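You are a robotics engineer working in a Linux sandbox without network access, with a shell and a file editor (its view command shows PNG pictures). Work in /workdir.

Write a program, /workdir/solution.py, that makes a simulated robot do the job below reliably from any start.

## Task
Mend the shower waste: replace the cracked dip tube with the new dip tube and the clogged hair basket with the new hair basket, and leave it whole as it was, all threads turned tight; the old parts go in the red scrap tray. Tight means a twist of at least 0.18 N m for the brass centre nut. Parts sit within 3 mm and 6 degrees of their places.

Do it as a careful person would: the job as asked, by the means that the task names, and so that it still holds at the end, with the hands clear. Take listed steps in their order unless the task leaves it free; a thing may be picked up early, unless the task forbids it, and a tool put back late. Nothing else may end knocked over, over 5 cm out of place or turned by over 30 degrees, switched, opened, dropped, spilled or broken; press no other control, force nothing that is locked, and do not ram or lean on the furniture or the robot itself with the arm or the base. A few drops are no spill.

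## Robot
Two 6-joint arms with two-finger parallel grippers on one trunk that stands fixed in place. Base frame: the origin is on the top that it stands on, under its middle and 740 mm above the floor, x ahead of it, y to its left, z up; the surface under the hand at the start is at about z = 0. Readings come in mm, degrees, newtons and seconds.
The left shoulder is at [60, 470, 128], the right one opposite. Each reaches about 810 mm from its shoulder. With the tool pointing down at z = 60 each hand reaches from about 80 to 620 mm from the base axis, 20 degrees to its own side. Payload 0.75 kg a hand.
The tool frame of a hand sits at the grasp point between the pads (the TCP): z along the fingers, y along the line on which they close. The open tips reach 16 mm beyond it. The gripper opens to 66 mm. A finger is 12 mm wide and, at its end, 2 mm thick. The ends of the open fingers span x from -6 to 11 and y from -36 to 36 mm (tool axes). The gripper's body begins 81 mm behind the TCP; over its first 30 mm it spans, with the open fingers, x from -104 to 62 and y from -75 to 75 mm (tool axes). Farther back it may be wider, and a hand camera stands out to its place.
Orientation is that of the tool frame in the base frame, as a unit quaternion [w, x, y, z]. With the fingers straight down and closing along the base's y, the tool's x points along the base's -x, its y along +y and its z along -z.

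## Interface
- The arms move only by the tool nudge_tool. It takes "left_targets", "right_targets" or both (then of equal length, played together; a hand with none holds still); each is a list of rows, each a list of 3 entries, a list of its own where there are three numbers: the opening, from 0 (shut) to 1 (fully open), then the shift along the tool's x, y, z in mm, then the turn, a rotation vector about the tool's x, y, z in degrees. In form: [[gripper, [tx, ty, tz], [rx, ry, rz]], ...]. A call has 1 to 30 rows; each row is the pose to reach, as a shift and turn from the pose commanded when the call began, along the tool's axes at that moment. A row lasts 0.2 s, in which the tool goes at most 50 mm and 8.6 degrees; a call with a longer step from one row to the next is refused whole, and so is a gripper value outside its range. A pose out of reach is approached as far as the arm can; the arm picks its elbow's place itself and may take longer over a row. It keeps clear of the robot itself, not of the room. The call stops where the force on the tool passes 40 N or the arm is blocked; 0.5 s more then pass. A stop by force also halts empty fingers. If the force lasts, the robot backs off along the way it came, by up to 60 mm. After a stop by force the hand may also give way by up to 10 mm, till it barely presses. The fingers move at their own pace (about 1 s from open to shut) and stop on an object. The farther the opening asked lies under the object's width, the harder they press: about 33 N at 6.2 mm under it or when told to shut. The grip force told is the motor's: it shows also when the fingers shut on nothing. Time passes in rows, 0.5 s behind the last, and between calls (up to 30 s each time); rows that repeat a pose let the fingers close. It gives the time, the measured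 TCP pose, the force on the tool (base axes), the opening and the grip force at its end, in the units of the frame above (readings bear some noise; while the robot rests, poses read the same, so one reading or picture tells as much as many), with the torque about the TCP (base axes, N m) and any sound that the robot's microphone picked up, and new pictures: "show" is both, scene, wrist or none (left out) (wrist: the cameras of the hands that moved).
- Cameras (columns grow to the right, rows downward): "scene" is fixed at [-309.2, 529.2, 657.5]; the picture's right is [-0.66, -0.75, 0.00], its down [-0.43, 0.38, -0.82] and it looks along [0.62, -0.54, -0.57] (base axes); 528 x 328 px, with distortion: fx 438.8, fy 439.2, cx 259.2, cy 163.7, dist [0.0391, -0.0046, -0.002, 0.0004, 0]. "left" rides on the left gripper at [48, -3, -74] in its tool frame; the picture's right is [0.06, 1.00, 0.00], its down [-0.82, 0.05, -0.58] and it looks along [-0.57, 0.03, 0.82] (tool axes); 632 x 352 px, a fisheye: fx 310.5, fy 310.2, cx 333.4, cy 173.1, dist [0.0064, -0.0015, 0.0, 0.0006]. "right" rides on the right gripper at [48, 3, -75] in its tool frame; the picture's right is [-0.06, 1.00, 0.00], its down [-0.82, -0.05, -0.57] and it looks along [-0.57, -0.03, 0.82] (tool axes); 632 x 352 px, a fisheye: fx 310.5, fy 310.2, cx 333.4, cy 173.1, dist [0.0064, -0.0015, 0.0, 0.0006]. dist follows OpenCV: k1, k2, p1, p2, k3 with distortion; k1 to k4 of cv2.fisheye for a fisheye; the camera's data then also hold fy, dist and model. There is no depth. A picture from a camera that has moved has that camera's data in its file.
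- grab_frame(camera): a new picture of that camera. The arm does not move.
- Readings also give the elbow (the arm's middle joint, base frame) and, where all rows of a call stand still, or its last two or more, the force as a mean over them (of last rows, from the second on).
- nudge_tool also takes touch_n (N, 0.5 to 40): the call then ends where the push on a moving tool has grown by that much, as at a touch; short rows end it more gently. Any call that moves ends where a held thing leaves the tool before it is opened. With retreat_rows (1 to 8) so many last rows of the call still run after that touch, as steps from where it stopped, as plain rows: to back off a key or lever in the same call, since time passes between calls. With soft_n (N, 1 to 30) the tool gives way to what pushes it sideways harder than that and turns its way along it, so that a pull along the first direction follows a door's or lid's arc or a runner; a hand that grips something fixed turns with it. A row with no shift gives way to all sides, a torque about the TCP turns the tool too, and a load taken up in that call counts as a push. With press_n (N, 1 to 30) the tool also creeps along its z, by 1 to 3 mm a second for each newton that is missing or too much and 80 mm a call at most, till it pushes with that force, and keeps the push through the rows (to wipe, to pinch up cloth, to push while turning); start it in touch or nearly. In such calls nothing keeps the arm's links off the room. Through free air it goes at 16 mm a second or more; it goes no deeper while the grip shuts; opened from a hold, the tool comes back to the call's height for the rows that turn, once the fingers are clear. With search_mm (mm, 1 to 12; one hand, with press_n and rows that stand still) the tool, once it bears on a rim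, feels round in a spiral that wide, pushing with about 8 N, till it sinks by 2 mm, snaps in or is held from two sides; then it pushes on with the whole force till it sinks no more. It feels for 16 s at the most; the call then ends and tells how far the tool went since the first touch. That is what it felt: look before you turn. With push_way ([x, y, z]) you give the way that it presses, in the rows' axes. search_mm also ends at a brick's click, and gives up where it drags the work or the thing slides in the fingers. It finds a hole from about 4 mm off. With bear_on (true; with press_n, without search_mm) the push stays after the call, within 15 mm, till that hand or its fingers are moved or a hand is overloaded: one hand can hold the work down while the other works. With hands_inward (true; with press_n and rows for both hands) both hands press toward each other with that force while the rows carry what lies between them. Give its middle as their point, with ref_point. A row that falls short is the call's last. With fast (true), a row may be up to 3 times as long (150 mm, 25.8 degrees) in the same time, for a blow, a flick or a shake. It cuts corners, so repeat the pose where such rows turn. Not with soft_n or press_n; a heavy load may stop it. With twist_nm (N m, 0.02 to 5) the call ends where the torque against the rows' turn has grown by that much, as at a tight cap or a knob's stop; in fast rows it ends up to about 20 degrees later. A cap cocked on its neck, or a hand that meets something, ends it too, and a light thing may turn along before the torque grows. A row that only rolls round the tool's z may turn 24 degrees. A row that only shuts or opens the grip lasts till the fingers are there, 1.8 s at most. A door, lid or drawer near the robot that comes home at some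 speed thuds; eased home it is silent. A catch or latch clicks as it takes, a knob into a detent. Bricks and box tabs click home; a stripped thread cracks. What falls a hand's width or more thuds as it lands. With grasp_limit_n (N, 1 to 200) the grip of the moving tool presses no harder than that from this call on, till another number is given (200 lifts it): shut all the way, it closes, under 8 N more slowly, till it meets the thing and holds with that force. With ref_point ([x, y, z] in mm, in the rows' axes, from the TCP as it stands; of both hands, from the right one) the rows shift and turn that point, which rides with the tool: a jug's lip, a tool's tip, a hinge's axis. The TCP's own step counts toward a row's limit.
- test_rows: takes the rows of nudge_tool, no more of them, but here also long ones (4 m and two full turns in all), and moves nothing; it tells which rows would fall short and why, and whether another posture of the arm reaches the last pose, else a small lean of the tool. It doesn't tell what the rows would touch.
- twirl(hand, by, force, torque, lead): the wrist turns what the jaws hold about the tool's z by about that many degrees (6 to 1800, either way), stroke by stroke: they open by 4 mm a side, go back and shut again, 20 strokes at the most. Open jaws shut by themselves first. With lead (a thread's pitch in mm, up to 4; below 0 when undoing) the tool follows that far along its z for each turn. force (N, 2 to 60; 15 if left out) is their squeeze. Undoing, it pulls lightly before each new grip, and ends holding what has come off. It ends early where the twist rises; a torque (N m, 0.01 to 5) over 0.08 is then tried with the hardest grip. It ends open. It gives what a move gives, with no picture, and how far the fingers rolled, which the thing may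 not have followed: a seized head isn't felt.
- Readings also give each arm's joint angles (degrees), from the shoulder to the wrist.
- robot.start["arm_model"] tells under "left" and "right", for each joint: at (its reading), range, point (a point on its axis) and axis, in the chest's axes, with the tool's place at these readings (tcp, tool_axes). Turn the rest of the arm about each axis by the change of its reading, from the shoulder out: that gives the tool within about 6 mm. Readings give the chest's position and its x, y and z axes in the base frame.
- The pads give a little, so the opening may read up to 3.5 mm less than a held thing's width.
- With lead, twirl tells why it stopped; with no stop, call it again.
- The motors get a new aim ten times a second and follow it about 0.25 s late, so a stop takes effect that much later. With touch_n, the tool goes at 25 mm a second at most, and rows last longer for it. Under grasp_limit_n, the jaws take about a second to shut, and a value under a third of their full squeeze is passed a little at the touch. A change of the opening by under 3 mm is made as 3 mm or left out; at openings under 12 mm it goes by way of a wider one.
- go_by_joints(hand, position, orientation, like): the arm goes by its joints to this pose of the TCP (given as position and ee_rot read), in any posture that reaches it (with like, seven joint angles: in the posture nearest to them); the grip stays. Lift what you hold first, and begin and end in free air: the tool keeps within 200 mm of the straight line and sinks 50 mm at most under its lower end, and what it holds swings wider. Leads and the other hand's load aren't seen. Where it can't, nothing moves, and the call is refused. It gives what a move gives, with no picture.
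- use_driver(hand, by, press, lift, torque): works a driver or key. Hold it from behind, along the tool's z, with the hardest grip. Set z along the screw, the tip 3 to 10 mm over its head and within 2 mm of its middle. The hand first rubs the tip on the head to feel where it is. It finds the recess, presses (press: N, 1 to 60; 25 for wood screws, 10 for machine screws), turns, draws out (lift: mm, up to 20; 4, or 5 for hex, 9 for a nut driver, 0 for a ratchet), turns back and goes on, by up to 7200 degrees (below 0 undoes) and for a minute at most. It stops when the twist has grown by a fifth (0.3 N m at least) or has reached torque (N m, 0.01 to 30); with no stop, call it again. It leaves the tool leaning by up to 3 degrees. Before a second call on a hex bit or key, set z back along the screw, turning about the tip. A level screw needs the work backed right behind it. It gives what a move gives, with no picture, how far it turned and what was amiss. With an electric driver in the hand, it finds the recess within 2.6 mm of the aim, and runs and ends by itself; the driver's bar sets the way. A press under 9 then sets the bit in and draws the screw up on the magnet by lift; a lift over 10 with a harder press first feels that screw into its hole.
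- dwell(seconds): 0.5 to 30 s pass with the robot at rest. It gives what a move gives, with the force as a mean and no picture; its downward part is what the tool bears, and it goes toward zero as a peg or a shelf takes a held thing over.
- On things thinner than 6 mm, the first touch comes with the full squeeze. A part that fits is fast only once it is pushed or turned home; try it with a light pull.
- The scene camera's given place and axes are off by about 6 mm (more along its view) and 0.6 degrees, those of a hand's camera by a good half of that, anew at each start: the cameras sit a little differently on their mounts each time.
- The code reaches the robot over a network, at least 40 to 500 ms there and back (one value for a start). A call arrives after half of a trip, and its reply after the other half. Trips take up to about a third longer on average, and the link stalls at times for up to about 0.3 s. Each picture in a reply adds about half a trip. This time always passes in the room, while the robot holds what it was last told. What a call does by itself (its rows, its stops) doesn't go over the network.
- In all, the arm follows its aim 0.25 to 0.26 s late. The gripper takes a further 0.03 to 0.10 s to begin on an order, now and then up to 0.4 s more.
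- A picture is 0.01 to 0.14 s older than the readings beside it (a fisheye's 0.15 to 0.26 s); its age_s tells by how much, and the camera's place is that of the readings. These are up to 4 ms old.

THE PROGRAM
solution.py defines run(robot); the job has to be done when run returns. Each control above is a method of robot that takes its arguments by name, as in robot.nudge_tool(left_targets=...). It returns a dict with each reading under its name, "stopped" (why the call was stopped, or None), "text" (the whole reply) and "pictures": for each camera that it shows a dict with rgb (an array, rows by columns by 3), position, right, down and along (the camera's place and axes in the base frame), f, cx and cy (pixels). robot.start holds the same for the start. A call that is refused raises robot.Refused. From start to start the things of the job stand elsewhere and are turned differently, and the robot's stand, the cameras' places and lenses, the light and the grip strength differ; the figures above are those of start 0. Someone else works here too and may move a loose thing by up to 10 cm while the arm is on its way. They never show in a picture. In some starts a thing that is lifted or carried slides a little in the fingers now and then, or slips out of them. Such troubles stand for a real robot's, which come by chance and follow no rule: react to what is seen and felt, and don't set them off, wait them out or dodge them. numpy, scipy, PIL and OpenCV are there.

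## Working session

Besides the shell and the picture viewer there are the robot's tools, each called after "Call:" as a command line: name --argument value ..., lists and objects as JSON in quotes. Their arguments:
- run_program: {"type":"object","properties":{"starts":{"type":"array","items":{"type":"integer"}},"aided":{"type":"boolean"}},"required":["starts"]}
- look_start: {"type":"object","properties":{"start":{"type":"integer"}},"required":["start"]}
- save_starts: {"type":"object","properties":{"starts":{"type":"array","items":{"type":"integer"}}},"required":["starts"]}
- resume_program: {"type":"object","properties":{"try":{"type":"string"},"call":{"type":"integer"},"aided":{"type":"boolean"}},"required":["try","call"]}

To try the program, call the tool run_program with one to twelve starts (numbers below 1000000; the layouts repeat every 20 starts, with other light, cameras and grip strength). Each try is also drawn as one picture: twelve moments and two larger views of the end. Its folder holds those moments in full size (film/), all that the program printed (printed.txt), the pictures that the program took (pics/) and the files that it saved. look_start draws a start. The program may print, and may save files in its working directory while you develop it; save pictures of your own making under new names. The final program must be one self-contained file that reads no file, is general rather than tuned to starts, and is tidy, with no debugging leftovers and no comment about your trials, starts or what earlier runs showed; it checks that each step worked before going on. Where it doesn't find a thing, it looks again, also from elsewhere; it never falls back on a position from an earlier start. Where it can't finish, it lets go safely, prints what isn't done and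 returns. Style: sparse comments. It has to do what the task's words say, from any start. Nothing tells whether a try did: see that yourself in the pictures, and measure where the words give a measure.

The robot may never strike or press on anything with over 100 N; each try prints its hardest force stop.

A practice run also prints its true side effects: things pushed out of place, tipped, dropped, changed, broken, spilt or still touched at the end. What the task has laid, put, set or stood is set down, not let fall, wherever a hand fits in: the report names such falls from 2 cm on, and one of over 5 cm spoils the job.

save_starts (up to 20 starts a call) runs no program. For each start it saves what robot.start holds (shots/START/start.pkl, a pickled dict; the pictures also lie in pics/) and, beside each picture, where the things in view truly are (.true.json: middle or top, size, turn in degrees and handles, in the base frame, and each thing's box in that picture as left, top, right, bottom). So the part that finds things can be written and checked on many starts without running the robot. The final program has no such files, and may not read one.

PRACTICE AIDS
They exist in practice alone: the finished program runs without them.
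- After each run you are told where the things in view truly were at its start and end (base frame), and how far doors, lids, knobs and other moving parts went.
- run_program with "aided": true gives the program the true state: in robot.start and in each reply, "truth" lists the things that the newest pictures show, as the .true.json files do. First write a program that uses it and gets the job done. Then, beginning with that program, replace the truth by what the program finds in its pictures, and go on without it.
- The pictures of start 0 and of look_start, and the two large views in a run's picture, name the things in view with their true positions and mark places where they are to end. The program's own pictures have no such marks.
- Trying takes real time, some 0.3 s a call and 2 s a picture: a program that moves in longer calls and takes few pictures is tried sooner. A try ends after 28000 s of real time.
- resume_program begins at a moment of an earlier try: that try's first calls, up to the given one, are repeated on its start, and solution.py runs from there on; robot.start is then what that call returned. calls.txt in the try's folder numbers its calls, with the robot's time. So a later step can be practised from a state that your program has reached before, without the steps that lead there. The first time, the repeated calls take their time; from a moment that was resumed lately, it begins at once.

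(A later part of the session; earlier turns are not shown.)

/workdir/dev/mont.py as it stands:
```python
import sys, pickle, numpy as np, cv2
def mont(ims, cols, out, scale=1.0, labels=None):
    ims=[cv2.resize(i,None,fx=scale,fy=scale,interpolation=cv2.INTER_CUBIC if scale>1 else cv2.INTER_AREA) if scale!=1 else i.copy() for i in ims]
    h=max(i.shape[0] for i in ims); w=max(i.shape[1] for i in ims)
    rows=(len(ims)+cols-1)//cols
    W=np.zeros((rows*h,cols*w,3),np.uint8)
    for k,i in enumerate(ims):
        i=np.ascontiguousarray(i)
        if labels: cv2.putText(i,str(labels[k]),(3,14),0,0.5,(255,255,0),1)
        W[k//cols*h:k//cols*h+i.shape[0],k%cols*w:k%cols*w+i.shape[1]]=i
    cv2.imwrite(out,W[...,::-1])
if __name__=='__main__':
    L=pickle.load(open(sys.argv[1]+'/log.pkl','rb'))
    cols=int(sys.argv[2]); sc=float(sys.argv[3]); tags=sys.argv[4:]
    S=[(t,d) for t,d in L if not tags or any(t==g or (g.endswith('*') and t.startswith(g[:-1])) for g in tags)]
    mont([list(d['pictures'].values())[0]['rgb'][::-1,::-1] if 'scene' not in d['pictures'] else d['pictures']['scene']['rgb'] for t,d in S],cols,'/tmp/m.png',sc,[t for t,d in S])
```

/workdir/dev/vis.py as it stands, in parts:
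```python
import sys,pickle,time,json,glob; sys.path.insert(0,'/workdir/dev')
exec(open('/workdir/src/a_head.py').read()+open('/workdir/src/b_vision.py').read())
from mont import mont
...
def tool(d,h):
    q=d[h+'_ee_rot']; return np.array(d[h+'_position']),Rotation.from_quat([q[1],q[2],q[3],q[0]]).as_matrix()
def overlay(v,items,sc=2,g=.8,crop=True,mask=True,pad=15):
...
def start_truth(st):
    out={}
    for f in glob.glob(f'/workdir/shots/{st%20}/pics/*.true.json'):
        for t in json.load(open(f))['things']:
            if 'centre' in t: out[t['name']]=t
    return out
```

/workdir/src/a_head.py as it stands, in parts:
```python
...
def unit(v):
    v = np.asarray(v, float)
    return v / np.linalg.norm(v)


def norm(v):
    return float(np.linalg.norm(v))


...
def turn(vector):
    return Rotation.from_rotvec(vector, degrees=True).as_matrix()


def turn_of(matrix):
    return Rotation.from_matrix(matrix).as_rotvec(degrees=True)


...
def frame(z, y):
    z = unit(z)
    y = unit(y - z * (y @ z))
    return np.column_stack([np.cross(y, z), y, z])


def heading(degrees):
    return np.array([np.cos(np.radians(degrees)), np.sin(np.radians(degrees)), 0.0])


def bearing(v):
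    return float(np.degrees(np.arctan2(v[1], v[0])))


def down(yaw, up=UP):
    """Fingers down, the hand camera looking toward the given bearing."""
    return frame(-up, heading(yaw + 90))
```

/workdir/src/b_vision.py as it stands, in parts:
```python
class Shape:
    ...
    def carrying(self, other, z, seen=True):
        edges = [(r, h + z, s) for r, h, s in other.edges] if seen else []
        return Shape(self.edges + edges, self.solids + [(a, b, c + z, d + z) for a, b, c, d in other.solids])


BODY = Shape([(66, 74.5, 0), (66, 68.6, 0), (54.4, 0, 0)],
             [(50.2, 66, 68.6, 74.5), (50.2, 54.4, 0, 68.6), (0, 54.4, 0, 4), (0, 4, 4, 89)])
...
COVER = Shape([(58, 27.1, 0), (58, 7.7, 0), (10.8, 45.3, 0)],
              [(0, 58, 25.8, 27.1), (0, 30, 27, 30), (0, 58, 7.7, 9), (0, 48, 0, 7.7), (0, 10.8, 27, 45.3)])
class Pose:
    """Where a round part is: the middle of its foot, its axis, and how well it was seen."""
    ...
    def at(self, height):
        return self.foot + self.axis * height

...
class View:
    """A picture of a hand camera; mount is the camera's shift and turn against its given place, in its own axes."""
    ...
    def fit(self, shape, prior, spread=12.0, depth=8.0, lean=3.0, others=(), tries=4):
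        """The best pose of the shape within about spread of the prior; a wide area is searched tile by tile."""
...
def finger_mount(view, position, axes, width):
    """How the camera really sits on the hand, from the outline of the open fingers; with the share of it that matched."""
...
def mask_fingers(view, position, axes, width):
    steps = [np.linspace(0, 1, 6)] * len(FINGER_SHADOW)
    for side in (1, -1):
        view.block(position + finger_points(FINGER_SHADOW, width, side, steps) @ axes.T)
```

```bash
cd /workdir; cat > src/c_arm.py <<'E'


JOINTS = [0, 1, 3, 4, 5, 6]
STIFFNESS = np.array([0.75, 4.6, 4.0, 0.17, 0.65, 0.18])  # N m per degree
SAG = np.array([0.0, -1.1, -0.38, 0.0, -0.05, 0.0])


class Trouble(Exception):
    pass


class Arm:
    """One arm. Its joints stick, so their aims are made to lead them by the play that friction leaves."""

    def __init__(self, robot, name):
        self.robot, self.name = robot, name
        model, chest = robot.start['arm_model'][name], np.array(robot.start['chest position'])
        self.zero, self.limits = np.array(model['at'])[JOINTS], np.array(model['range'])[JOINTS]
        self.pivots = np.array(model['point'])[JOINTS] + chest
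        self.spindles = np.array([unit(model['axis'][j]) for j in JOINTS])
        self.tool = chest + model['tcp'], Rotation.from_matrix(np.array(model['tool_axes']).T).as_matrix()
        self.shoulder = self.pivots[1]
        self.lead, self.grip, self.mount = np.zeros(6), 1.0, np.zeros(6)
        self.read(robot.start)

    def read(self, reply):
        w, x, y, z = reply[self.name + '_ee_rot']
        self.position = np.array(reply[self.name + '_position'], float)
        self.axes = Rotation.from_quat([x, y, z, w]).as_matrix()
        self.width = reply[self.name + '_width']
        self.joints = self.solve(self.position, self.axes, np.array(reply[self.name + '_joint angles'])[JOINTS])
        self.reply = reply
        return reply

    def kinematics(self, joints):
        """The TCP's position and axes, and their change per degree of each joint."""
        steps = turn(self.spindles * (joints - self.zero)[:, None])
        rotation, shift, spindles, pivots = np.eye(3), np.zeros(3), [], []
        for step, spindle, pivot in zip(steps, self.spindles, self.pivots):
            spindles.append(rotation @ spindle)
            pivots.append(rotation @ pivot + shift)
            rotation = rotation @ step
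            shift = pivots[-1] - rotation @ pivot
        position = rotation @ self.tool[0] + shift
        jacobian = np.hstack([np.radians(np.cross(spindles, position - np.array(pivots))), spindles]).T
        return position, rotation @ self.tool[1], jacobian

    def solve(self, position, axes, joints):
        for _ in range(12):
            p, a, jacobian = self.kinematics(joints)
            error = np.r_[position - p, turn_of(axes @ a.T)]
            step = np.linalg.solve(jacobian.T @ jacobian + 0.003 * np.eye(6), jacobian.T @ error)
            joints = joints + step / max(1, abs(step).max() / 25)
            if abs(step).max() < 0.01:
                break
        return joints

    def play(self, position):
        return np.array([0.16, 0.0017 * norm((position - self.shoulder)[:2]), 0.4, 0.1, 0.16, 0.16])

    def move(self, position=None, axes=None, grip=None, force=None, pace=22.0, **options):
        """Goes straight to a pose. With force, it expects to meet something there and bears on it with that many N."""
        position = self.position if position is None else np.array(position, float)
        axes = self.axes if axes is None else axes
        self.grip = self.grip if grip is None else grip
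        shift, twist = position - self.position, turn_of(axes @ self.axes.T)
        count = int(np.ceil(max(norm(shift) / pace, norm(twist) / 4.5))) + 1
        joints, lead = self.joints, self.lead
        aims = [self.kinematics(joints + SAG + lead)[:2]]
        for k in range(1, count + 1):
            share = min(1, (k - 0.25 * (k < count)) / max(count - 1, 1))
            place = self.position + share * shift
            before, joints = joints, self.solve(place, turn(share * twist) @ self.axes, joints)
            play = self.play(place)
            if force is None or not np.any(force):
                lead = np.clip(np.clip(lead, -play, play) + 20 * play * (joints - before), -play, play)
            else:
                strain = np.degrees(self.kinematics(joints)[2][:3].T @ force) / 1000 / STIFFNESS
                lead = strain + play * np.clip((joints - self.joints + strain) * 10, -1, 1)
            aims.append(self.kinematics(joints + SAG + lead)[:2])
        reply = self.send(aims, **options)
        self.lead = joints + lead - self.joints
        if reply['stopped']:
            self.lead = np.zeros(6)
        elif force is None:
            self.lead = np.clip(self.lead, -play, play)
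        return reply

    def send(self, aims, **options):
        path = aims[:1]
        for position, axes in aims[1:]:
            p, a = path[-1]
            twist = turn_of(axes @ a.T)
            count = int(max(norm(position - p) / 45, norm(twist) / 8)) + 1
            path += [(p + (position - p) * k / count, turn(twist * k / count) @ a) for k in range(1, count + 1)]
        for first in range(0, len(path) - 1, 20):
            p, a = path[first]
            rows = [[self.grip, ((q - p) @ a).tolist(), turn_of(a.T @ b).tolist()] for q, b in path[first + 1:first + 21]]
            if self.read(self.robot.nudge_tool(**{self.name + '_targets': rows}, **options))['stopped']:
                break
        return self.reply

    def settle(self, position, axes, within=1.0, height=1.5, tries=6):
        """Moves and corrects until the TCP is that near, sideways and in height."""
        for _ in range(tries):
            self.move(position, axes)
            miss = self.position - position
            if norm(miss[:2]) < within and abs(miss[2]) < height and norm(turn_of(axes @ self.axes.T)) < 1.2:
                return True
        return False
E
cat > dev/mk.sh <<'E'
#!/bin/bash
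# usage: dev/mk.sh file...  -> solution.py from src parts a..c plus the given files
cd /workdir; cat src/a_head.py src/b_vision.py src/c_arm.py "$@" > solution.py; python3 -m py_compile solution.py
E
chmod +x dev/mk.sh
cat > dev/e9.py <<'E'


def run(robot):
    np.set_printoptions(precision=1, suppress=True, linewidth=160)
    rng = np.random.default_rng(0)
    L, R = Arm(robot, 'left'), Arm(robot, 'right')
    L.move([250, 300, 250])
    for c in ([250, -45, 170], [220, 40, 170], [200, -200, 100]):
        for k in range(7):
            p = c + rng.normal(size=3) * [20, 20, 6] * (1 if k < 4 else .2)
            A = down(rng.normal() * 10 * (k < 4))
            out = []
            for i in range(5):
                R.move(p, A)
                out.append('%s %.1f' % (R.position - p, norm(turn_of(A @ R.axes.T))))
            print(*out, sep=' | ')
        p = np.array(c) + [0, 0, 40.]
        R.settle(p, down(0))
        for sg in (-1, 1):
            out = []
            for k in range(10):
                p = p + [0, 0, 4 * sg]; R.move(p, down(0)); out.append(str(R.position - p))
            print('Z', *out)
E
dev/mk.sh dev/e9.py
```

```text
(no output)
```

Call:
run_program --starts '[0]' --aided true

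```text
start 0: the program ran to its end; ended at 219 s after 172 calls; force stops 0; side effects: none; picture: runs/010_start0/film.png
truly, at the start (base frame, mm): shower waste body middle [285.0, -32.0, 45.0], turned -95.0 degrees; new dip tube middle [269.0, 302.0, 28.0], turned -171.0 degrees; new hair basket middle [263.0, 166.0, 19.0], turned -88.0 degrees; chrome waste cover middle [275.0, -31.0, 90.0], turned -95.0 degrees; cracked dip tube middle [275.0, -31.0, 42.0], turned -95.0 degrees; red scrap tray top [252.0, -283.0, 4.0], turned -108.0 degrees; waste spares tray middle [275.0, 235.0, 19.0], turned -90.0 degrees; red scrap tray middle [252.0, -283.0, 14.0], turned -108.0 degrees; shower waste leaflet middle [533.0, -51.0, 133.0], turned -90.0 degrees
truly, at the end (base frame, mm): shower waste body middle [285.0, -32.0, 45.0], turned -95.0 degrees; new dip tube middle [269.0, 302.0, 28.0], turned -171.0 degrees; new hair basket middle [263.0, 166.0, 19.0], turned -88.0 degrees; chrome waste cover middle [275.0, -31.0, 90.0], turned -95.0 degrees; cracked dip tube middle [275.0, -31.0, 42.0], turned -95.0 degrees; red scrap tray top [252.0, -283.0, 4.0], turned -108.0 degrees; red scrap tray middle [252.0, -283.0, 14.0], turned -108.0 degrees; waste spares tray middle [275.0, 235.0, 19.0], turned -90.0 degrees; shower waste leaflet middle [533.0, -51.0, 133.0], turned -90.0 degrees; thread tape reel middle [412.0, 557.0, 23.0], turned -90.0 degrees; thread tape reel middle [410.0, 560.0, 8.0], turned -90.0 degrees
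-0.2 -0.3 -2.5] [-0.6 -1.  -4.4] [-0.2  0.2 -0.7] [-0.3  0.2 -2. ] [-0.8 -1.1 -3.3] [-0.3 -1.4 -2.6] [-0.3 -1.7 -1. ]
Z [ 0.3 -1.2 -1.2] [ 0.  -0.2 -0.9] [-0.2 -0.1  0.4] [0.2 0.1 0. ] [-0.4  0.3 -1. ] [-0.1 -0.7  0.2] [-0.2  0.6  0.3] [0.6 0.2 3.1] [0.4 0.5 3.1] [0.6 1.2 3.7]
[0.6 0.6 0.6] 0.3 | [ 0.6 -0.   2.7] 0.5 | [-0.1  0.7  2.2] 0.5 | [-0.7  0.3 -2.5] 0.2 | [ 0.5 -0.  -2.3] 0.3
[-0.   0.2 -1.4] 0.3 | [ 1.1 -0.2  0.1] 0.1 | [ 0.9 -0.2 -0.3] 0.1 | [-0.8 -0.  -0.5] 0.3 | [-1.   0.9  2.9] 0.3
[ 0.1  1.5 -2.3] 0.5 | [ 0.1 -0.4 -0.7] 0.2 | [-1.  -1.1 -2.1] 0.4 | [-0.4 -0.   0.7] 0.2 | [-0.1 -0.1  0.8] 0.0
[-1.2 -3.9  6.1] 1.5 | [-0.7 -4.   2. ] 0.8 | [-1.9 -4.1 14.7] 2.4 | [-0.1 -3.7  7.7] 1.6 | [ 0.6 -2.5 -6.3] 0.3
[ 0.5 -0.5 -2.3] 0.3 | [ 0.3 -0.6 -1.9] 0.3 | [-1.1  0.4  0.4] 0.5 | [0.  0.4 0.3] 0.1 | [ 0.4  0.1 -0. ] 0.2
[-0.5  0.7  0.2] 0.3 | [ 0.5  0.6 -0.6] 0.3 | [ 0.6  0.3 -1.9] 0.1 | [0.1 0.1 1.8] 0.2 | [-0.8  0.7  0.5] 0.4
[-0.6  0.9  0.4] 0.4 | [-2.   0.7  0. ] 0.5 | [-0.7  0.1  0.3] 0.1 | [0.4 0.4 0.2] 0.4 | [ 0.1  0.4 -1.4] 0.3
Z [-0.5  0.3 -1.8] [ 1.  -0.4 -3.3] [ 0.5 -1.  -0.9] [-0.2 -0.1  2.3] [-1.6  1.5  1.2] [-1.6  0.6 -2.6] [-0.5 -0.8 -2.6] [-0.4 -1.4 -2.3] [ 0.6 -0.4  0.4] [ 0.6 -0.4  0.7]
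Z [ 1.2  0.4 -3.3] [ 0.2  0.1 -1.5] [-0.1  0.6 -3.8] [-1.1 -0.1  2.5] [-0.4  1.5  0.6] [ 0.1  0.3 -5. ] [ 0.2 -0.4 -5.1] [0.3 0.  0.2] [ 0.7  0.8 -3.8] [ 0.6  1.  -2.1]
[ 0.2 -0.7  3. ] 0.7 | [0.7 0.3 2.8] 0.6 | [ 0.6 -0.1 -0.6] 0.2 | [-0.1 -0.3 -1. ] 0.4 | [-0.3 -0.2 -0.9] 0.4
[-0.6  1.7  1.7] 0.6 | [ 0.7 -0.8  1.5] 0.3 | [ 0.4 -1.3  0.2] 0.2 | [ 0.  -0.6 -0. ] 0.0 | [-0.3 -0.4 -1. ] 0.3
[-0.7  0.5 -0.9] 0.4 | [ 0.5 -0.3 -0.1] 0.4 | [ 1.1 -0.1  0.7] 0.2 | [-0.7  0.7  0.3] 0.2 | [ 0.   0.2 -0.3] 0.1
[ 1.5 -0.8  0.6] 0.2 | [ 0.5 -0.7 -0.2] 0.2 | [-0.8  0.8 -1. ] 0.3 | [-0.7  0.7 -0.9] 0.4 | [-0.9 -0.3  0.4] 0.2
[-0.7 -0.6 -0.3] 0.3 | [-0.6  0.6  0.1] 0.3 | [0.7 0.2 0.1] 0.0 | [ 0.3 -0.2 -0.1] 0.2 | [ 0.2 -0.3  0.3] 0.3
[-0.6 -0.9 -0.3] 0.2 | [-0.3  0.3 -0.1] 0.3 | [-0.6  1.4  0.2] 0.3 | [0.2 0.6 0.3] 0.3 | [0.3 1.  0.3] 0.3
[-0.2  0.  -0.1] 0.4 | [-0.3 -0.9 -0. ] 0.0 | [-0.2 -0.7  0.2] 0.0 | [-0.1 -0.5 -0.5] 0.2 | [ 0.7  1.1 -0.1] 0.1
Z [ 0.1  0.2 -0.3] [-0.4  0.1 -0.6] [-0.7 -0.5  0.6] [-0.4 -0.2 -0.4] [ 0.5 -0.2 -0.3] [ 0.2 -0.2 -1.2] [0.4 0.1 0.3] [ 0.4 -0.3 -1.6] [-1.1  0.1 -2.3] [-1.4  0.3 -0.1]
Z [-0.7 -1.2 -2.7] [ 0.1  0.1 -0.7] [ 0.  -0.1  0.3] [0.3 0.2 1.7] [0.6 0.6 1.5] [0.4 0.4 2.1] [0.8 1.  1.2] [0.6 1.1 2.2] [0.6 1.2 1.7] [-0.3 -0.3  1.3]
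```

```bash
cd /workdir; head -10 runs/010_start0/printed.txt
```

```text
[-1.3 -0.2 -2.6] 0.7 | [-0.1  1.5 -2.9] 0.4 | [0.7 0.9 0.3] 0.6 | [-1.1 -0.1 -1.3] 0.2 | [ 0.3 -1.2 -1. ] 0.3
[ 0.6 -0.3  0.7] 0.2 | [ 0.6  0.1 -0.3] 0.0 | [-0.3 -0.7  0.2] 0.0 | [-0.8 -0.5  0.5] 0.0 | [ 0.  -0.3 -0.1] 0.3
[0.8 1.  1.6] 0.6 | [ 0.5 -0.9 -0.3] 0.2 | [-0.5 -0.9 -0.9] 0.5 | [ 0.3 -1.  -0.9] 0.3 | [0.5 0.8 1.9] 0.5
[ 1.  -0.   0.6] 0.3 | [-1.1  0.9 -0.9] 0.3 | [-1.1  1.2  0.1] 0.5 | [-0.4  0.6  0.1] 0.1 | [-0.3  0.4  0.3] 0.1
[ 0.3 -1.3 -1.9] 0.4 | [1.  0.1 0.3] 0.0 | [0.2 0.4 0.4] 0.1 | [0.1 0.2 0.6] 0.1 | [-0.2 -0.1 -0.2] 0.2
[-0.2 -1.3 -0.7] 0.1 | [-0.4  0.5 -0. ] 0.2 | [ 0.4  0.4 -0.2] 0.4 | [-0.3  0.8  0.4] 0.4 | [-0.3  0.3  0.6] 0.3
[-1.3  0.1 -0.2] 0.5 | [ 1.6 -0.8 -0.5] 0.2 | [ 1.1 -0.9 -0.2] 0.3 | [1.  0.7 2.1] 0.3 | [0.2 0.9 1.3] 0.4
Z [ 0.3  0.8 -0.3] [-0.3 -0.6  0.3] [0.1 0.2 3.2] [-0.2 -0.3 -2.5] [-0.6 -1.  -4.4] [-0.2  0.2 -0.7] [-0.3  0.2 -2. ] [-0.8 -1.1 -3.3] [-0.3 -1.4 -2.6] [-0.3 -1.7 -1. ]
Z [ 0.3 -1.2 -1.2] [ 0.  -0.2 -0.9] [-0.2 -0.1  0.4] [0.2 0.1 0. ] [-0.4  0.3 -1. ] [-0.1 -0.7  0.2] [-0.2  0.6  0.3] [0.6 0.2 3.1] [0.4 0.5 3.1] [0.6 1.2 3.7]
[0.6 0.6 0.6] 0.3 | [ 0.6 -0.   2.7] 0.5 | [-0.1  0.7  2.2] 0.5 | [-0.7  0.3 -2.5] 0.2 | [ 0.5 -0.  -2.3] 0.3
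```

```bash
cd /workdir; python3 - <<'E'
s=open('src/c_arm.py').read()
s=s.replace("norm(twist) / 4.5))) + 1\n","norm(twist) / 4.5))) + self.extra\n")
s=s.replace("share = min(1, (k - 0.25 * (k < count)) / max(count - 1, 1))","share = float(np.sin(k / count * np.pi / 2))")
s=s.replace("20 * play * (joints - before)","self.gain * play * (joints - before)")
s=s.replace("return np.array([0.16, 0.0017","return self.scale * np.array([0.16, 0.0017")
open('/tmp/c_arm.py','w').write(s)
E
cat > dev/e9.py <<'E'


def run(robot):
    np.set_printoptions(precision=1, suppress=True, linewidth=160)
    L, R = Arm(robot, 'left'), Arm(robot, 'right')
    L.extra, L.gain, L.scale = 2, 20, 1
    L.move([250, 300, 250])
    for R.extra, R.gain, R.scale in ((1, 20, 1), (4, 20, 1), (4, 10, 1), (4, 20, .8), (8, 20, 1), (4, 20, 1.15)):
        rng = np.random.default_rng(0)
        E = []; Z = []
        for c in ([250, -45, 170], [220, 25, 160]):
            for k in range(5):
                p = c + rng.normal(size=3) * [10, 10, 4] * (1 if k < 3 else .3)
                A = down(rng.normal() * 10 * (k < 3))
                out = []
                for i in range(4):
                    R.move(p, A)
                    out.append(R.position - p)
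                E.append(out)
            p = np.array(c) + [0, 0, 15.]
            R.settle(p, down(0))
            for sg in (-1, 1):
                for k in range(7):
                    p = p + [0, 0, 4 * sg]; R.move(p, down(0)); Z.append(R.position - p)
        E = np.array(E); Z = np.array(Z)
        print(R.extra, R.gain, R.scale, 'lat', np.sqrt((E[..., :2] ** 2).sum(2).mean(0)).round(2).tolist(), 'z', np.sqrt((E[..., 2] ** 2).mean(0)).round(2).tolist(), 'Z', np.sqrt((Z[:, :2] ** 2).sum(1).mean()).round(2), np.sqrt((Z[:, 2] ** 2).mean()).round(2))
E
cat src/a_head.py src/b_vision.py /tmp/c_arm.py dev/e9.py > solution.py
```

```text
(no output)
```

Call:
run_program --starts '[0]' --aided true

```text
start 0: the program ran to its end; ended at 806 s after 427 calls; force stops 0; side effects: none; picture: runs/011_start0/film.png
truly, at the start (base frame, mm): shower waste body middle [285.0, -32.0, 45.0], turned -95.0 degrees; new dip tube middle [269.0, 302.0, 28.0], turned -171.0 degrees; new hair basket middle [263.0, 166.0, 19.0], turned -88.0 degrees; chrome waste cover middle [275.0, -31.0, 90.0], turned -95.0 degrees; cracked dip tube middle [275.0, -31.0, 42.0], turned -95.0 degrees; red scrap tray top [252.0, -283.0, 4.0], turned -108.0 degrees; waste spares tray middle [275.0, 235.0, 19.0], turned -90.0 degrees; red scrap tray middle [252.0, -283.0, 14.0], turned -108.0 degrees; shower waste leaflet middle [533.0, -51.0, 133.0], turned -90.0 degrees
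truly, at the end (base frame, mm): shower waste body middle [285.0, -32.0, 45.0], turned -95.0 degrees; new dip tube middle [269.0, 302.0, 28.0], turned -171.0 degrees; new hair basket middle [263.0, 166.0, 19.0], turned -88.0 degrees; chrome waste cover middle [275.0, -31.0, 90.0], turned -95.0 degrees; cracked dip tube middle [275.0, -31.0, 42.0], turned -95.0 degrees; red scrap tray top [252.0, -283.0, 4.0], turned -108.0 degrees; waste spares tray middle [275.0, 235.0, 19.0], turned -90.0 degrees; shower waste leaflet middle [533.0, -51.0, 133.0], turned -90.0 degrees; red scrap tray middle [252.0, -283.0, 14.0], turned -108.0 degrees; thread tape reel middle [412.0, 557.0, 23.0], turned -90.0 degrees; thread tape reel middle [410.0, 560.0, 8.0], turned -90.0 degrees
1 20 1 lat [1.33, 1.08, 0.92, 0.73] z [1.46, 1.1, 0.98, 1.1] Z 1.48 2.87
4 20 1 lat [1.13, 1.18, 1.31, 0.73] z [1.38, 1.03, 0.69, 1.07] Z 0.88 1.99
4 10 1 lat [1.66, 1.1, 1.54, 0.86] z [1.53, 1.47, 1.34, 0.71] Z 0.95 1.44
4 20 0.8 lat [1.47, 1.16, 0.91, 0.92] z [1.33, 0.73, 0.92, 1.28] Z 0.92 1.77
8 20 1 lat [0.95, 1.09, 1.19, 0.97] z [1.31, 1.21, 1.88, 1.14] Z 0.93 1.87
4 20 1.15 lat [0.93, 0.85, 0.97, 1.12] z [1.81, 0.65, 1.93, 2.49] Z 0.83 2.32
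```

```bash
cd /workdir; python3 - <<'E'
s=open('src/c_arm.py').read()
s=s.replace("norm(twist) / 4.5))) + 1\n","norm(twist) / 4.5))) + 2\n")
s=s.replace("share = min(1, (k - 0.25 * (k < count)) / max(count - 1, 1))","share = np.sin(k / count * np.pi / 2)")
s=s.replace("20 * play * (joints - before)","15 * play * (joints - before)")
s=s.replace("np.array([0.16, 0.0017 * norm((position - self.shoulder)[:2]), 0.4, 0.1, 0.16, 0.16])","np.array([0.15, 0.0016 * norm((position - self.shoulder)[:2]), 0.37, 0.1, 0.15, 0.15])")
open('src/c_arm.py','w').write(s)
E
cat > dev/e10.py <<'E'

import pickle
def run(robot):
    np.set_printoptions(precision=1, suppress=True, linewidth=160)
    L, R = Arm(robot, 'left'), Arm(robot, 'right')
    log = []
    def snap(A, tag):
        d = robot.grab_frame(camera=A.name)
        log.append((tag, A.name, {k: v for k, v in A.reply.items() if k not in ('pictures', 'truth')}, d['pictures'][A.name], d['truth']))
    C = np.array([t for t in robot.start['truth'] if t['name'] == 'chrome waste cover'][0]['centre']) * [1, 1, 0]
    for A, s in ((L, 1), (R, -1)):
        for x, y in ((250, 110), (140, 130), (140, 300), (250, 300)):
            A.move([x, s * y, 250], down(0)); snap(A, 'survey')
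    for A, s in ((L, 1), (R, -1)):
        b = bearing(C - A.shoulder); d = norm((C - A.shoulder)[:2])
        for yaw, tilt, back, z in ((b, 0, 90, 200), (b, 25, 60, 170), (b, 30, 10, 150), (b, 0, 40, 160), (b / 2, 0, 70, 170), (0, 0, 60, 170), (b, -15, 60, 200)):
            p = C - heading(yaw) * back + UP * z
            axes = turn(-tilt * heading(yaw + 90)) @ down(yaw)
            if norm(p - 200 * axes[:, 2] - A.shoulder) > 595: continue
            A.move(p, axes); snap(A, 'view')
        A.move(A.shoulder * [1, 1, 0] + heading(b) * 300 + UP * 220, down(b))
        for off in (0, 30):
            h = b + s * off
            z = heading(h) * np.cos(np.radians(35)) - UP * np.sin(np.radians(35))
            axes = frame(z, UP * s)
            if axes[0, 0] > 0: axes = frame(z, -UP * s)
            tip = C - heading(h) * 62 + UP * 75
            p = tip - z * 110 + UP * 40
            q = Rotation.from_matrix(axes).as_quat()
            try:
                A.read(robot.go_by_joints(hand=A.name, position=p.tolist(), orientation=[q[3], *q[:3]])); A.lead = np.zeros(6)
            except robot.Refused as e:
                print('refused', e); continue
            print(A.name, off, p, A.position, A.joints, A.reply['stopped'])
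            snap(A, 'hold')
            for back, upw in ((80, 15), (45, 25)):
                A.move(tip - z * back + UP * upw, axes); print('   ', tip - z * back + UP * upw - A.position, A.joints, A.reply['stopped']); snap(A, 'hold')
            A.move(p, axes)
        A.read(robot.go_by_joints(hand=A.name, position=[220, s * 280, 250], orientation=[0, 0, 1, 0]))
    pickle.dump((robot.start, log), open('log.pkl', 'wb'))
E
dev/mk.sh dev/e10.py
```

```text
(no output)
```

Call:
run_program --starts '[0,2,3,7]' --aided true

```text
start 0: the program ran to its end; ended at 120 s after 74 calls; force stops 0; side effects: none; picture: runs/012_start0/film.png
truly, at the start (base frame, mm): shower waste body middle [285.0, -32.0, 45.0], turned -95.0 degrees; new dip tube middle [269.0, 302.0, 28.0], turned -171.0 degrees; new hair basket middle [263.0, 166.0, 19.0], turned -88.0 degrees; chrome waste cover middle [275.0, -31.0, 90.0], turned -95.0 degrees; cracked dip tube middle [275.0, -31.0, 42.0], turned -95.0 degrees; red scrap tray top [252.0, -283.0, 4.0], turned -108.0 degrees; waste spares tray middle [275.0, 235.0, 19.0], turned -90.0 degrees; red scrap tray middle [252.0, -283.0, 14.0], turned -108.0 degrees; shower waste leaflet middle [533.0, -51.0, 133.0], turned -90.0 degrees
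truly, at the end (base frame, mm): shower waste body middle [285.0, -32.0, 45.0], turned -95.0 degrees; new dip tube middle [269.0, 302.0, 28.0], turned -171.0 degrees; new hair basket middle [263.0, 166.0, 19.0], turned -88.0 degrees; chrome waste cover middle [275.0, -31.0, 90.0], turned -95.0 degrees; cracked dip tube middle [275.0, -31.0, 42.0], turned -95.0 degrees; clogged hair basket middle [275.0, -31.0, 60.0], turned -95.0 degrees; red scrap tray top [252.0, -283.0, 4.0], turned -108.0 degrees; red scrap tray middle [252.0, -283.0, 14.0], turned -108.0 degrees; waste spares tray middle [275.0, 235.0, 19.0], turned -90.0 degrees; shower waste leaflet middle [533.0, -51.0, 133.0], turned -90.0 degrees; tap grease tub middle [430.0, -560.0, 20.0], turned -110.0 degrees
left 0 [215.  108.8 178.1] [215.9 109.6 169.7] [ 66.7 -17.1 135.7  -1.4   7.8  91.6] None
    [ 2.2 -1.  -0. ] [ 66.9  -8.5 136.   -2.   -2.5  91.9] None
    [1.  0.2 1.5] [ 66.7  -1.6 131.   -6.9  -4.4  96.5] None
left 30 [153.1  60.  178.1] [154.1  63.6 171.5] [ 96.8  -2.1 120.5 114.4 -51.    9.4] None
    [1.1 0.5 3.7] [ 93.4   5.  120.3 107.8 -46.   16.4] None
    [0.4 2.7 2.2] [ 89.2   8.7 117.6 104.2 -41.8  17.8] None
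right 0 [ 208.  -167.6  178.1] [ 208.7 -167.9  172.8] [ 63.9 -29.4 144.6  -0.8  11.1  90.9] None
    [0.8 1.9 2.5] [ 63.7 -19.1 146.9  -6.2  -3.1  96.3] None
    [2.5 3.7 6. ] [ 63.9 -11.6 142.9  -1.7  -5.6  91.4] None
right 30 [ 148.7 -115.8  178.1] [ 150.4 -119.8  172.2] [ 99.8 -10.8 129.8 115.2 -55.4  12.7] None
    [ 1.7 -2.9  0.9] [ 95.7  -3.3 130.4 107.6 -49.1  21.1] None
    [0.2 0.8 4.5] [ 90.6   0.5 129.1 103.3 -44.9  22.4] None

start 2: the program ran to its end; ended at 88 s after 66 calls; force stops 0; side effects: none; picture: runs/012_start2/film.png
truly, at the start (base frame, mm): shower waste body middle [354.0, -116.0, 45.0], turned -70.0 degrees; new dip tube middle [362.0, 187.0, 29.0], turned -21.0 degrees; new hair basket middle [250.0, 154.0, 19.0], turned -1.0 degrees; chrome waste cover middle [344.0, -120.0, 90.0], turned -70.0 degrees; red scrap tray top [288.0, -349.0, 4.0], turned -87.0 degrees; waste spares tray middle [302.0, 144.0, 19.0], turned -88.0 degrees; red scrap tray middle [288.0, -349.0, 14.0], turned -87.0 degrees; shower waste leaflet middle [570.0, -100.0, 133.0], turned -90.0 degrees
truly, at the end (base frame, mm): shower waste body middle [354.0, -116.0, 45.0], turned -70.0 degrees; new dip tube middle [362.0, 187.0, 29.0], turned -21.0 degrees; new hair basket middle [250.0, 154.0, 19.0], turned -1.0 degrees; chrome waste cover middle [344.0, -120.0, 90.0], turned -70.0 degrees; cracked dip tube middle [344.0, -120.0, 42.0], turned -70.0 degrees; clogged hair basket middle [344.0, -120.0, 60.0], turned -70.0 degrees; red scrap tray top [288.0, -349.0, 4.0], turned -87.0 degrees; red scrap tray middle [288.0, -349.0, 14.0], turned -87.0 degrees; waste spares tray middle [302.0, 144.0, 19.0], turned -88.0 degrees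; thread tape reel middle [462.0, 457.0, 23.0], turned -90.0 degrees; thread tape reel middle [460.0, 460.0, 8.0], turned -90.0 degrees; shower waste leaflet middle [570.0, -100.0, 133.0], turned -90.0 degrees
left 0 [278.   17.  178.1] [278.7  18.6 175. ] [ 64.1   2.2 114.4   0.1   9.1  89.7] None
    [ 1.8 -2.1 11.3] [ 64.4  10.9 113.1  -1.5   2.4  91.5] None
    [1.3 0.7 8.7] [ 64.5  16.6 106.5  -0.6   2.8  90.5] None
left 30 [218.3 -34.3 178.1] [218.5 -31.1 169.7] [ 86.7  15.   97.7 118.5 -47.6  -1.6] None
    [0.8 2.5 5.2] [ 84.3  21.5  96.1 113.4 -42.9   3.8] None
    [0.1 1.9 6.4] [ 81.4  25.6  91.9 113.1 -40.7   1.8] None
right 0 [ 248.2 -238.1  178.1] [ 247.6 -238.4  173.7] [ 50.6 -39.2 150.1   2.3  15.2  87.3] None
    [1.2 0.6 1.6] [ 51.1 -27.8 152.7  -0.2   0.1  90. ] None
    [-0.9  2.1  3.5] [ 50.8 -19.  149.1   3.5  -4.7  87.1] None
right 30 [ 201.9 -174.4  178.1] [ 202.2 -178.   172.8] [ 92.4 -16.5 135.2 116.5 -59.9  14.8] None
    [-0.  -0.9  0.3] [ 87.1  -9.3 136.8 109.2 -52.4  23.1] None
    [ 0.4 -0.6  1.8] [ 81.5  -5.3 135.6 104.1 -47.5  25. ] None

start 3: the program ran to its end; ended at 105 s after 70 calls; force stops 0; side effects: none; picture: runs/012_start3/film.png
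truly, at the start (base frame, mm): shower waste body middle [335.0, 52.0, 45.0], turned -131.0 degrees; new dip tube middle [387.0, 342.0, 29.0], turned 111.0 degrees; new hair basket middle [250.0, 266.0, 21.0], turned -90.0 degrees; chrome waste cover middle [327.0, 59.0, 90.0], turned -131.0 degrees; red scrap tray top [283.0, -230.0, 4.0], turned -113.0 degrees; waste spares tray middle [320.0, 306.0, 19.0], turned -90.0 degrees; red scrap tray middle [283.0, -230.0, 14.0], turned -113.0 degrees; shower waste leaflet middle [576.0, 117.0, 133.0], turned -91.0 degrees; thread tape reel middle [462.0, 607.0, 23.0], turned -90.0 degrees
truly, at the end (base frame, mm): shower waste body middle [335.0, 52.0, 45.0], turned -131.0 degrees; new dip tube middle [387.0, 342.0, 29.0], turned 111.0 degrees; new hair basket middle [250.0, 266.0, 21.0], turned -90.0 degrees; chrome waste cover middle [327.0, 59.0, 90.0], turned -131.0 degrees; cracked dip tube middle [327.0, 59.0, 42.0], turned -131.0 degrees; clogged hair basket middle [327.0, 59.0, 60.0], turned -131.0 degrees; red scrap tray top [283.0, -230.0, 4.0], turned -113.0 degrees; red scrap tray middle [283.0, -230.0, 14.0], turned -113.0 degrees; waste spares tray middle [320.0, 306.0, 19.0], turned -90.0 degrees; tap grease tub middle [480.0, -510.0, 20.0], turned -110.0 degrees; shower waste leaflet middle [576.0, 117.0, 133.0], turned -91.0 degrees
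left 0 [244.1 186.5 178.1] [243.1 186.6 172.1] [ 57.1 -29.2 144.6   0.4  10.9  89.2] None
    [-0.9 -1.7  1.5] [ 56.8 -18.8 146.1   5.5  -2.3  84.9] None
    [ 0.3 -0.1  2.2] [ 56.9 -11.2 141.9  -1.4  -5.6  91.7] None
left 30 [191.5 128.  178.1] [192.3 131.2 173.2] [ 92.8 -10.6 129.5 115.  -55.3  13. ] None
    [2.1 0.6 3. ] [ 88.8  -3.2 130.6 107.5 -49.1  21.1] None
    [0.  0.8 4.1] [ 83.6   0.8 128.4 103.8 -44.8  21.7] None
right 0 [258.4 -76.8 178.1] [257.6 -77.5 175.4] [ 63.1  -8.8 127.    2.2   7.5  87.5] None
    [0.9 1.7 8.1] [ 63.3   0.7 126.6   6.2  -1.3  84.1] None
    [-0.6 -0.5  7.3] [ 63.2   6.9 121.    3.5  -2.3  86.5] None
right 30 [199.7 -24.3 178.1] [200.1 -28.1 170.9] [ 89.4   5.  111.6 115.2 -48.6   5.3] None
    [ 1.1 -1.   4. ] [ 86.6  12.  110.6 109.4 -44.3  11.5] None
    [-0.1 -3.2  3.2] [ 83.   16.  106.7 108.1 -41.1  10.6] None

start 7: the program ran to its end; ended at 107 s after 76 calls; force stops 0; side effects: none; picture: runs/012_start7/film.png
truly, at the start (base frame, mm): shower waste body middle [275.0, -14.0, 45.0], turned -49.0 degrees; new dip tube middle [317.0, 215.0, 30.0], turned -91.0 degrees; new hair basket middle [199.0, 250.0, 19.0], turned -39.0 degrees; chrome waste cover middle [268.0, -20.0, 90.0], turned -49.0 degrees; cracked dip tube middle [268.0, -20.0, 42.0], turned -49.0 degrees; clogged hair basket middle [268.0, -20.0, 60.0], turned -49.0 degrees; red scrap tray top [252.0, -265.0, 4.0], turned -92.0 degrees; waste spares tray middle [272.0, 235.0, 19.0], turned -91.0 degrees; shower waste leaflet middle [522.0, -66.0, 133.0], turned -89.0 degrees; red scrap tray middle [252.0, -265.0, 14.0], turned -92.0 degrees
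truly, at the end (base frame, mm): shower waste body middle [275.0, -14.0, 45.0], turned -49.0 degrees; new dip tube middle [317.0, 215.0, 30.0], turned -91.0 degrees; new hair basket middle [199.0, 250.0, 19.0], turned -39.0 degrees; chrome waste cover middle [268.0, -20.0, 90.0], turned -49.0 degrees; cracked dip tube middle [268.0, -20.0, 42.0], turned -49.0 degrees; clogged hair basket middle [268.0, -20.0, 60.0], turned -49.0 degrees; red scrap tray top [252.0, -265.0, 4.0], turned -92.0 degrees; red scrap tray middle [252.0, -265.0, 14.0], turned -92.0 degrees; waste spares tray middle [272.0, 235.0, 19.0], turned -91.0 degrees; thread tape reel middle [412.0, 557.0, 23.0], turned -90.0 degrees; shower waste leaflet middle [522.0, -66.0, 133.0], turned -89.0 degrees; thread tape reel middle [410.0, 560.0, 8.0], turned -90.0 degrees; tap grease tub middle [430.0, -560.0, 20.0], turned -110.0 degrees
left 0 [208.6 120.  178.1] [209.9 120.8 169.7] [ 66.9 -19.7 138.1  -1.8   8.   91.9] None
    [ 3.9  0.9 -0.6] [ 67.6 -10.8 138.4  -0.2  -2.7  90.2] None
    [-0.2 -0.9  2.2] [ 67.   -3.8 133.8   2.4  -4.8  87.5] None
left 30 [146.5  71.6 178.1] [147.4  74.2 171.7] [ 98.3  -3.9 122.5 114.5 -52.1  10.2] None
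    [ 0.7 -0.6  2.8] [ 94.5   2.7 123.2 107.7 -46.3  17.1] None
    [0.4 0.9 1.5] [ 90.6   6.7 120.5 103.6 -43.1  19.7] None
right 0 [ 204.2 -158.1  178.1] [ 204.7 -158.5  172. ] [ 65.1 -27.8 143.8   0.   10.2  89.9] None
    [1.  0.9 0.6] [ 65.2 -17.8 145.2  -2.9  -2.4  92.7] None
    [0.4 1.3 3.3] [ 65.  -10.2 141.   -4.7  -5.5  94.5] None
right 30 [ 143.7 -107.7  178.1] [ 144.9 -111.1  172.4] [100.4  -9.7 128.7 114.8 -54.8  12.5] None
    [ 1.2 -2.1  1.6] [ 96.3  -2.3 129.4 107.2 -48.7  21.1] None
    [-0.3  0.8  4.7] [ 91.1   1.4 127.8 103.7 -44.2  21.4] None
```

```bash
cd /workdir; sed -i "s#+open('/workdir/src/b_vision.py').read())#+open('/workdir/src/b_vision.py').read()+open('/workdir/src/c_arm.py').read())#" dev/vis.py; cat > /tmp/b.py <<'E'
exec(open('/workdir/dev/vis.py').read())
SHUT=BODY.carrying(COVER,67)
out={}
for st in (0,2,3,7):
  s,log=pickle.load(open('runs/012_start%s/log.pkl'%st,'rb'))
  c=start_truth(st)['chrome waste cover']['centre']; ims=[]; labs=[]
  mounts={h:finger_mount(View(s['pictures'][h],np.zeros(6)),*tool(s,h),66)[0] for h in ('left','right')}
  for k,(tag,h,d,pic,tr) in enumerate(log):
    p,R=tool(d,h); v=View(pic,mounts[h]); mask_fingers(v,p,R,66)
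    t=time.time(); f=v.fit(SHUT,Pose([c[0],c[1],0]),28,20,5)
    print(st,k,tag,h,p,f.at(90)-c,f.axis[:2]*57.3,round(f.score,2),round(f.seen,2),round(time.time()-t,2))
    out[st,k]=(tag,h,d,f.foot,f.axis,f.score,f.seen,v.eye,v.axes)
    ims.append(overlay(v,[(SHUT,f)],sc=1,crop=False)); labs.append(f'{k} {tag} {f.score:.2f}')
  mont(ims[:8],2,f'/tmp/s{st}.png',1,labs[:8]); mont(ims[8:],4,f'/tmp/m{st}.png',.75,labs[8:])
pickle.dump(out,open('/tmp/fits.pkl','wb'))
E
python3 /tmp/b.py > /tmp/b.txt; grep -E "^(0|7) " /tmp/b.txt
```

```text
0 0 survey left [250.3 110.  247.8] [ 4.74  6.61 -8.75] [-1.33 -0.61] 0.6 0.8 0.16
0 1 survey left [139.9 129.2 251.7] [ 9.72  2.64 -6.82] [ 0.41 -2.7 ] 0.49 0.3 0.13
0 2 survey left [140.3 300.8 251. ] [  2.55   7.1  -10.94] [-0.81 -1.4 ] 0.63 0.33 0.12
0 3 survey left [248.2 300.2 248.6] [ -3.36  10.73 -13.99] [-0.46 -2.29] 0.67 0.93 0.13
0 4 survey right [ 250.8 -110.8  247.2] [  1.56 -12.68  -0.81] [ 1.16 -0.05] 0.69 0.7 0.19
0 5 survey right [ 139.8 -127.7  250.2] [  3.13 -14.45  -0.89] [1.11 1.83] 0.64 0.71 0.16
0 6 survey right [ 139.  -301.7  251.6] [  1.02 -14.04  -8.47] [1.57 0.59] 0.7 0.31 0.12
0 7 survey right [ 247.3 -302.3  249.5] [-3.15 -9.69 -3.14] [1.56 0.91] 0.65 0.87 0.14
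0 8 view left [242.4  52.5 196.4] [ 4.74  4.97 -5.57] [-1.31 -1.89] 0.65 1.0 0.23
0 9 view left [251.   23.3 170.4] [ 4.28  2.89 -6.13] [-1.41 -2.04] 0.73 0.7 0.43
0 10 view left [269.8 -22.2 145. ] [ 4.16  1.55 -4.97] [-1.64 -2.45] 0.68 0.4 1.19
0 11 view left [259.4   4.2 157.8] [ 5.13  3.47 -3.88] [-0.81 -2.16] 0.71 0.86 0.39
0 12 view left [217.8   6.7 170.7] [ 6.04  3.09 -3.49] [-1.65 -1.42] 0.61 0.96 0.31
0 13 view left [213.8 -29.6 168.1] [ 6.85  3.42 -1.69] [-1.68 -1.51] 0.61 0.95 0.32
0 14 hold left [215.9 109.6 169.7] [-2.49 -0.45 -9.24] [-2.03 -1.98] 0.62 0.68 0.2
0 15 hold left [222.5  87.2 135.9] [-4.54 -2.15 -8.88] [-1.91 -1.79] 0.6 0.69 0.26
0 16 hold left [235.   59.6 124.3] [-4.54 -2.36 -8.31] [-1.81 -1.9 ] 0.6 0.69 0.4
0 17 hold left [154.1  63.6 171.5] [ -3.95 -16.09   4.46] [-2.26 -0.23] 0.65 0.59 0.19
0 18 hold left [171.7  44.8 132.2] [ -5.85 -15.03   2.84] [-1.97 -0.33] 0.66 0.61 0.23
0 19 hold left [195.4  25.5 123.6] [ -5.81 -14.12   2.36] [-1.92 -0.4 ] 0.6 0.66 0.32
0 20 view right [ 236.1 -111.1  196.7] [  1.96 -10.58  -1.02] [1.73 0.46] 0.62 1.0 0.27
0 21 view right [249.5 -84.5 168.8] [ 3.55 -9.1  -3.35] [1.69 0.85] 0.68 0.58 0.46
0 22 view right [271.  -40.1 145.2] [ 4.59 -8.14 -2.45] [1.34 1.3 ] 0.57 0.41 1.65
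0 23 view right [256.3 -65.2 157.1] [ 3.03 -9.56  0.58] [1.91 0.78] 0.73 0.84 0.52
0 24 view right [215.6 -68.1 168. ] [  3.79 -10.41   0.07] [0.97 1.55] 0.62 0.92 0.35
0 25 view right [215.2 -31.8 169.9] [  4.08 -11.29   1.39] [0.8 1. ] 0.61 0.92 0.34
0 26 view right [247.7 -85.2 199.5] [  2.15 -10.71   2.21] [2.09 0.46] 0.73 1.0 0.27
0 27 hold right [ 208.7 -167.9  172.8] [ 10.45 -10.8  -10.66] [0.95 1.49] 0.63 0.71 0.21
0 28 hold right [ 218.1 -147.4  133.4] [14.03 -9.62 -8.41] [-0.14  1.66] 0.61 0.75 0.27
0 29 hold right [ 229.  -123.5  119.8] [10.73 -8.2  -8.15] [0.89 1.46] 0.58 0.72 0.38
0 30 hold right [ 150.4 -119.8  172.2] [-1.24  9.69 -3.48] [ 1.49 -0.88] 0.66 0.57 0.2
0 31 hold right [167.4 -99.2 135. ] [ 0.36  7.97 -4.43] [ 1.73 -0.79] 0.69 0.62 0.26
0 32 hold right [192.7 -86.9 121.3] [ 0.94  7.32 -4.05] [ 1.74 -0.55] 0.61 0.62 0.46
7 0 survey left [250.9 110.4 248.4] [ -5.15 -10.8    2.88] [-1.1   2.61] 0.56 0.57 0.17
7 1 survey left [139.1 129.  249.7] [ -8.62 -14.14   4.25] [-0.41  1.01] 0.55 0.51 0.14
7 2 survey left [139.1 300.9 250.6] [ -9.86 -16.49   8.26] [-0.46  2.48] 0.64 0.44 0.12
7 3 survey left [248.9 301.4 249.6] [-6.67 -7.24  8.99] [-1.2   1.82] 0.55 0.88 0.12
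7 4 survey right [ 251.3 -109.   247.7] [  8.29 -12.46  -6.27] [-1.48  0.82] 0.65 0.83 0.17
7 5 survey right [ 140.5 -130.5  251.9] [ 22.03  -2.19 -11.75] [-4.76 -0.58] 0.55 0.52 0.15
7 6 survey right [ 137.4 -301.6  251.8] [ 2.64 -9.45 -9.01] [-1.7   1.64] 0.66 0.4 0.12
7 7 survey right [ 247.7 -301.1  250.2] [ -6.47 -17.39 -16.73] [-0.55  3.34] 0.54 1.0 0.14
7 8 view left [235.8  63.7 196.5] [-7.54 -9.95  2.01] [-0.54  2.74] 0.6 0.97 0.28
7 9 view left [242.7  33.5 167.3] [-5.43 -7.97  3.49] [-1.01  2.07] 0.67 0.75 0.52
7 10 view left [262.4 -10.1 148.2] [-4.15 -7.17  1.83] [-1.11  1.88] 0.63 0.44 1.83
7 11 view left [253.3  15.8 159.8] [-5.97 -7.84  0.26] [0.1  2.19] 0.73 0.91 0.51
7 12 view left [209.7  17.7 169.4] [-6.28 -9.59  1.19] [-0.35  1.9 ] 0.56 0.9 0.34
7 13 view left [207.2 -20.5 168.3] [-4.89 -9.55 -0.57] [-0.89  1.24] 0.58 0.91 0.39
7 14 view left [243.6  34.4 201.2] [-6.98 -9.38 -0.35] [0.36 2.3 ] 0.69 1.0 0.27
7 15 hold left [209.9 120.8 169.7] [-3.07 -4.3   9.63] [-1.69  1.49] 0.57 0.61 0.2
7 16 hold left [214.3  96.5 136.5] [-5.04 -5.23  8.  ] [-1.57  1.46] 0.51 0.64 0.25
7 17 hold left [229.6  71.9 123.6] [-5.46 -4.64  7.17] [-1.93  0.99] 0.52 0.63 0.37
7 18 hold left [147.4  74.2 171.7] [0.53 8.74 0.53] [-1.7  -1.55] 0.6 0.66 0.22
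7 19 hold left [165.5  57.4 133.1] [0.5  6.26 1.33] [-1.87 -1.41] 0.56 0.68 0.33
7 20 hold left [188.7  38.6 124.3] [-0.28  5.3   1.58] [-1.8  -1.24] 0.53 0.69 0.44
7 21 view right [ 234.5 -102.8  197.3] [ 6.19 -8.06 -7.17] [-1.24  1.63] 0.54 1.0 0.21
7 22 view right [240.6 -73.1 167. ] [ 4.87 -5.34 -6.87] [-2.75  3.09] 0.59 0.71 0.31
7 23 view right [262.  -27.9 148.8] [ 5.22 -5.9  -5.53] [-2.69  1.97] 0.49 0.4 1.06
7 24 view right [251.7 -55.5 160.1] [ 6.52 -7.08 -3.87] [-1.23  2.49] 0.67 0.89 0.37
7 25 view right [208.3 -57.7 169.3] [ 7.88 -4.15 -1.16] [-4.74  2.24] 0.52 0.96 0.3
7 26 view right [208.1 -20.9 169.8] [10.39 -4.09  0.66] [-2.28  1.66] 0.53 0.96 0.29
7 27 view right [243.2 -72.8 199.5] [ 7.27 -9.04 -3.56] [-0.6   1.86] 0.68 0.99 0.23
7 28 hold right [ 204.7 -158.5  172. ] [ -3.79  -0.04 -10.82] [-3.76  2.78] 0.56 0.7 0.17
7 29 hold right [ 213.5 -136.7  135.3] [ -6.55   2.42 -10.25] [-3.6   2.76] 0.56 0.69 0.22
7 30 hold right [ 226.1 -111.1  122.5] [-9.24  3.94 -9.34] [-3.04  2.69] 0.56 0.68 0.32
7 31 hold right [ 144.9 -111.1  172.4] [-7.76 23.49 10.41] [-3.17 -0.09] 0.58 0.54 0.18
7 32 hold right [162.6 -91.4 134.3] [-9.04 23.81  6.59] [-3.49  0.77] 0.56 0.59 0.23
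7 33 hold right [187.5 -77.8 121.1] [-9.39 21.55  4.76] [-3.16  1.02] 0.58 0.6 0.38
```

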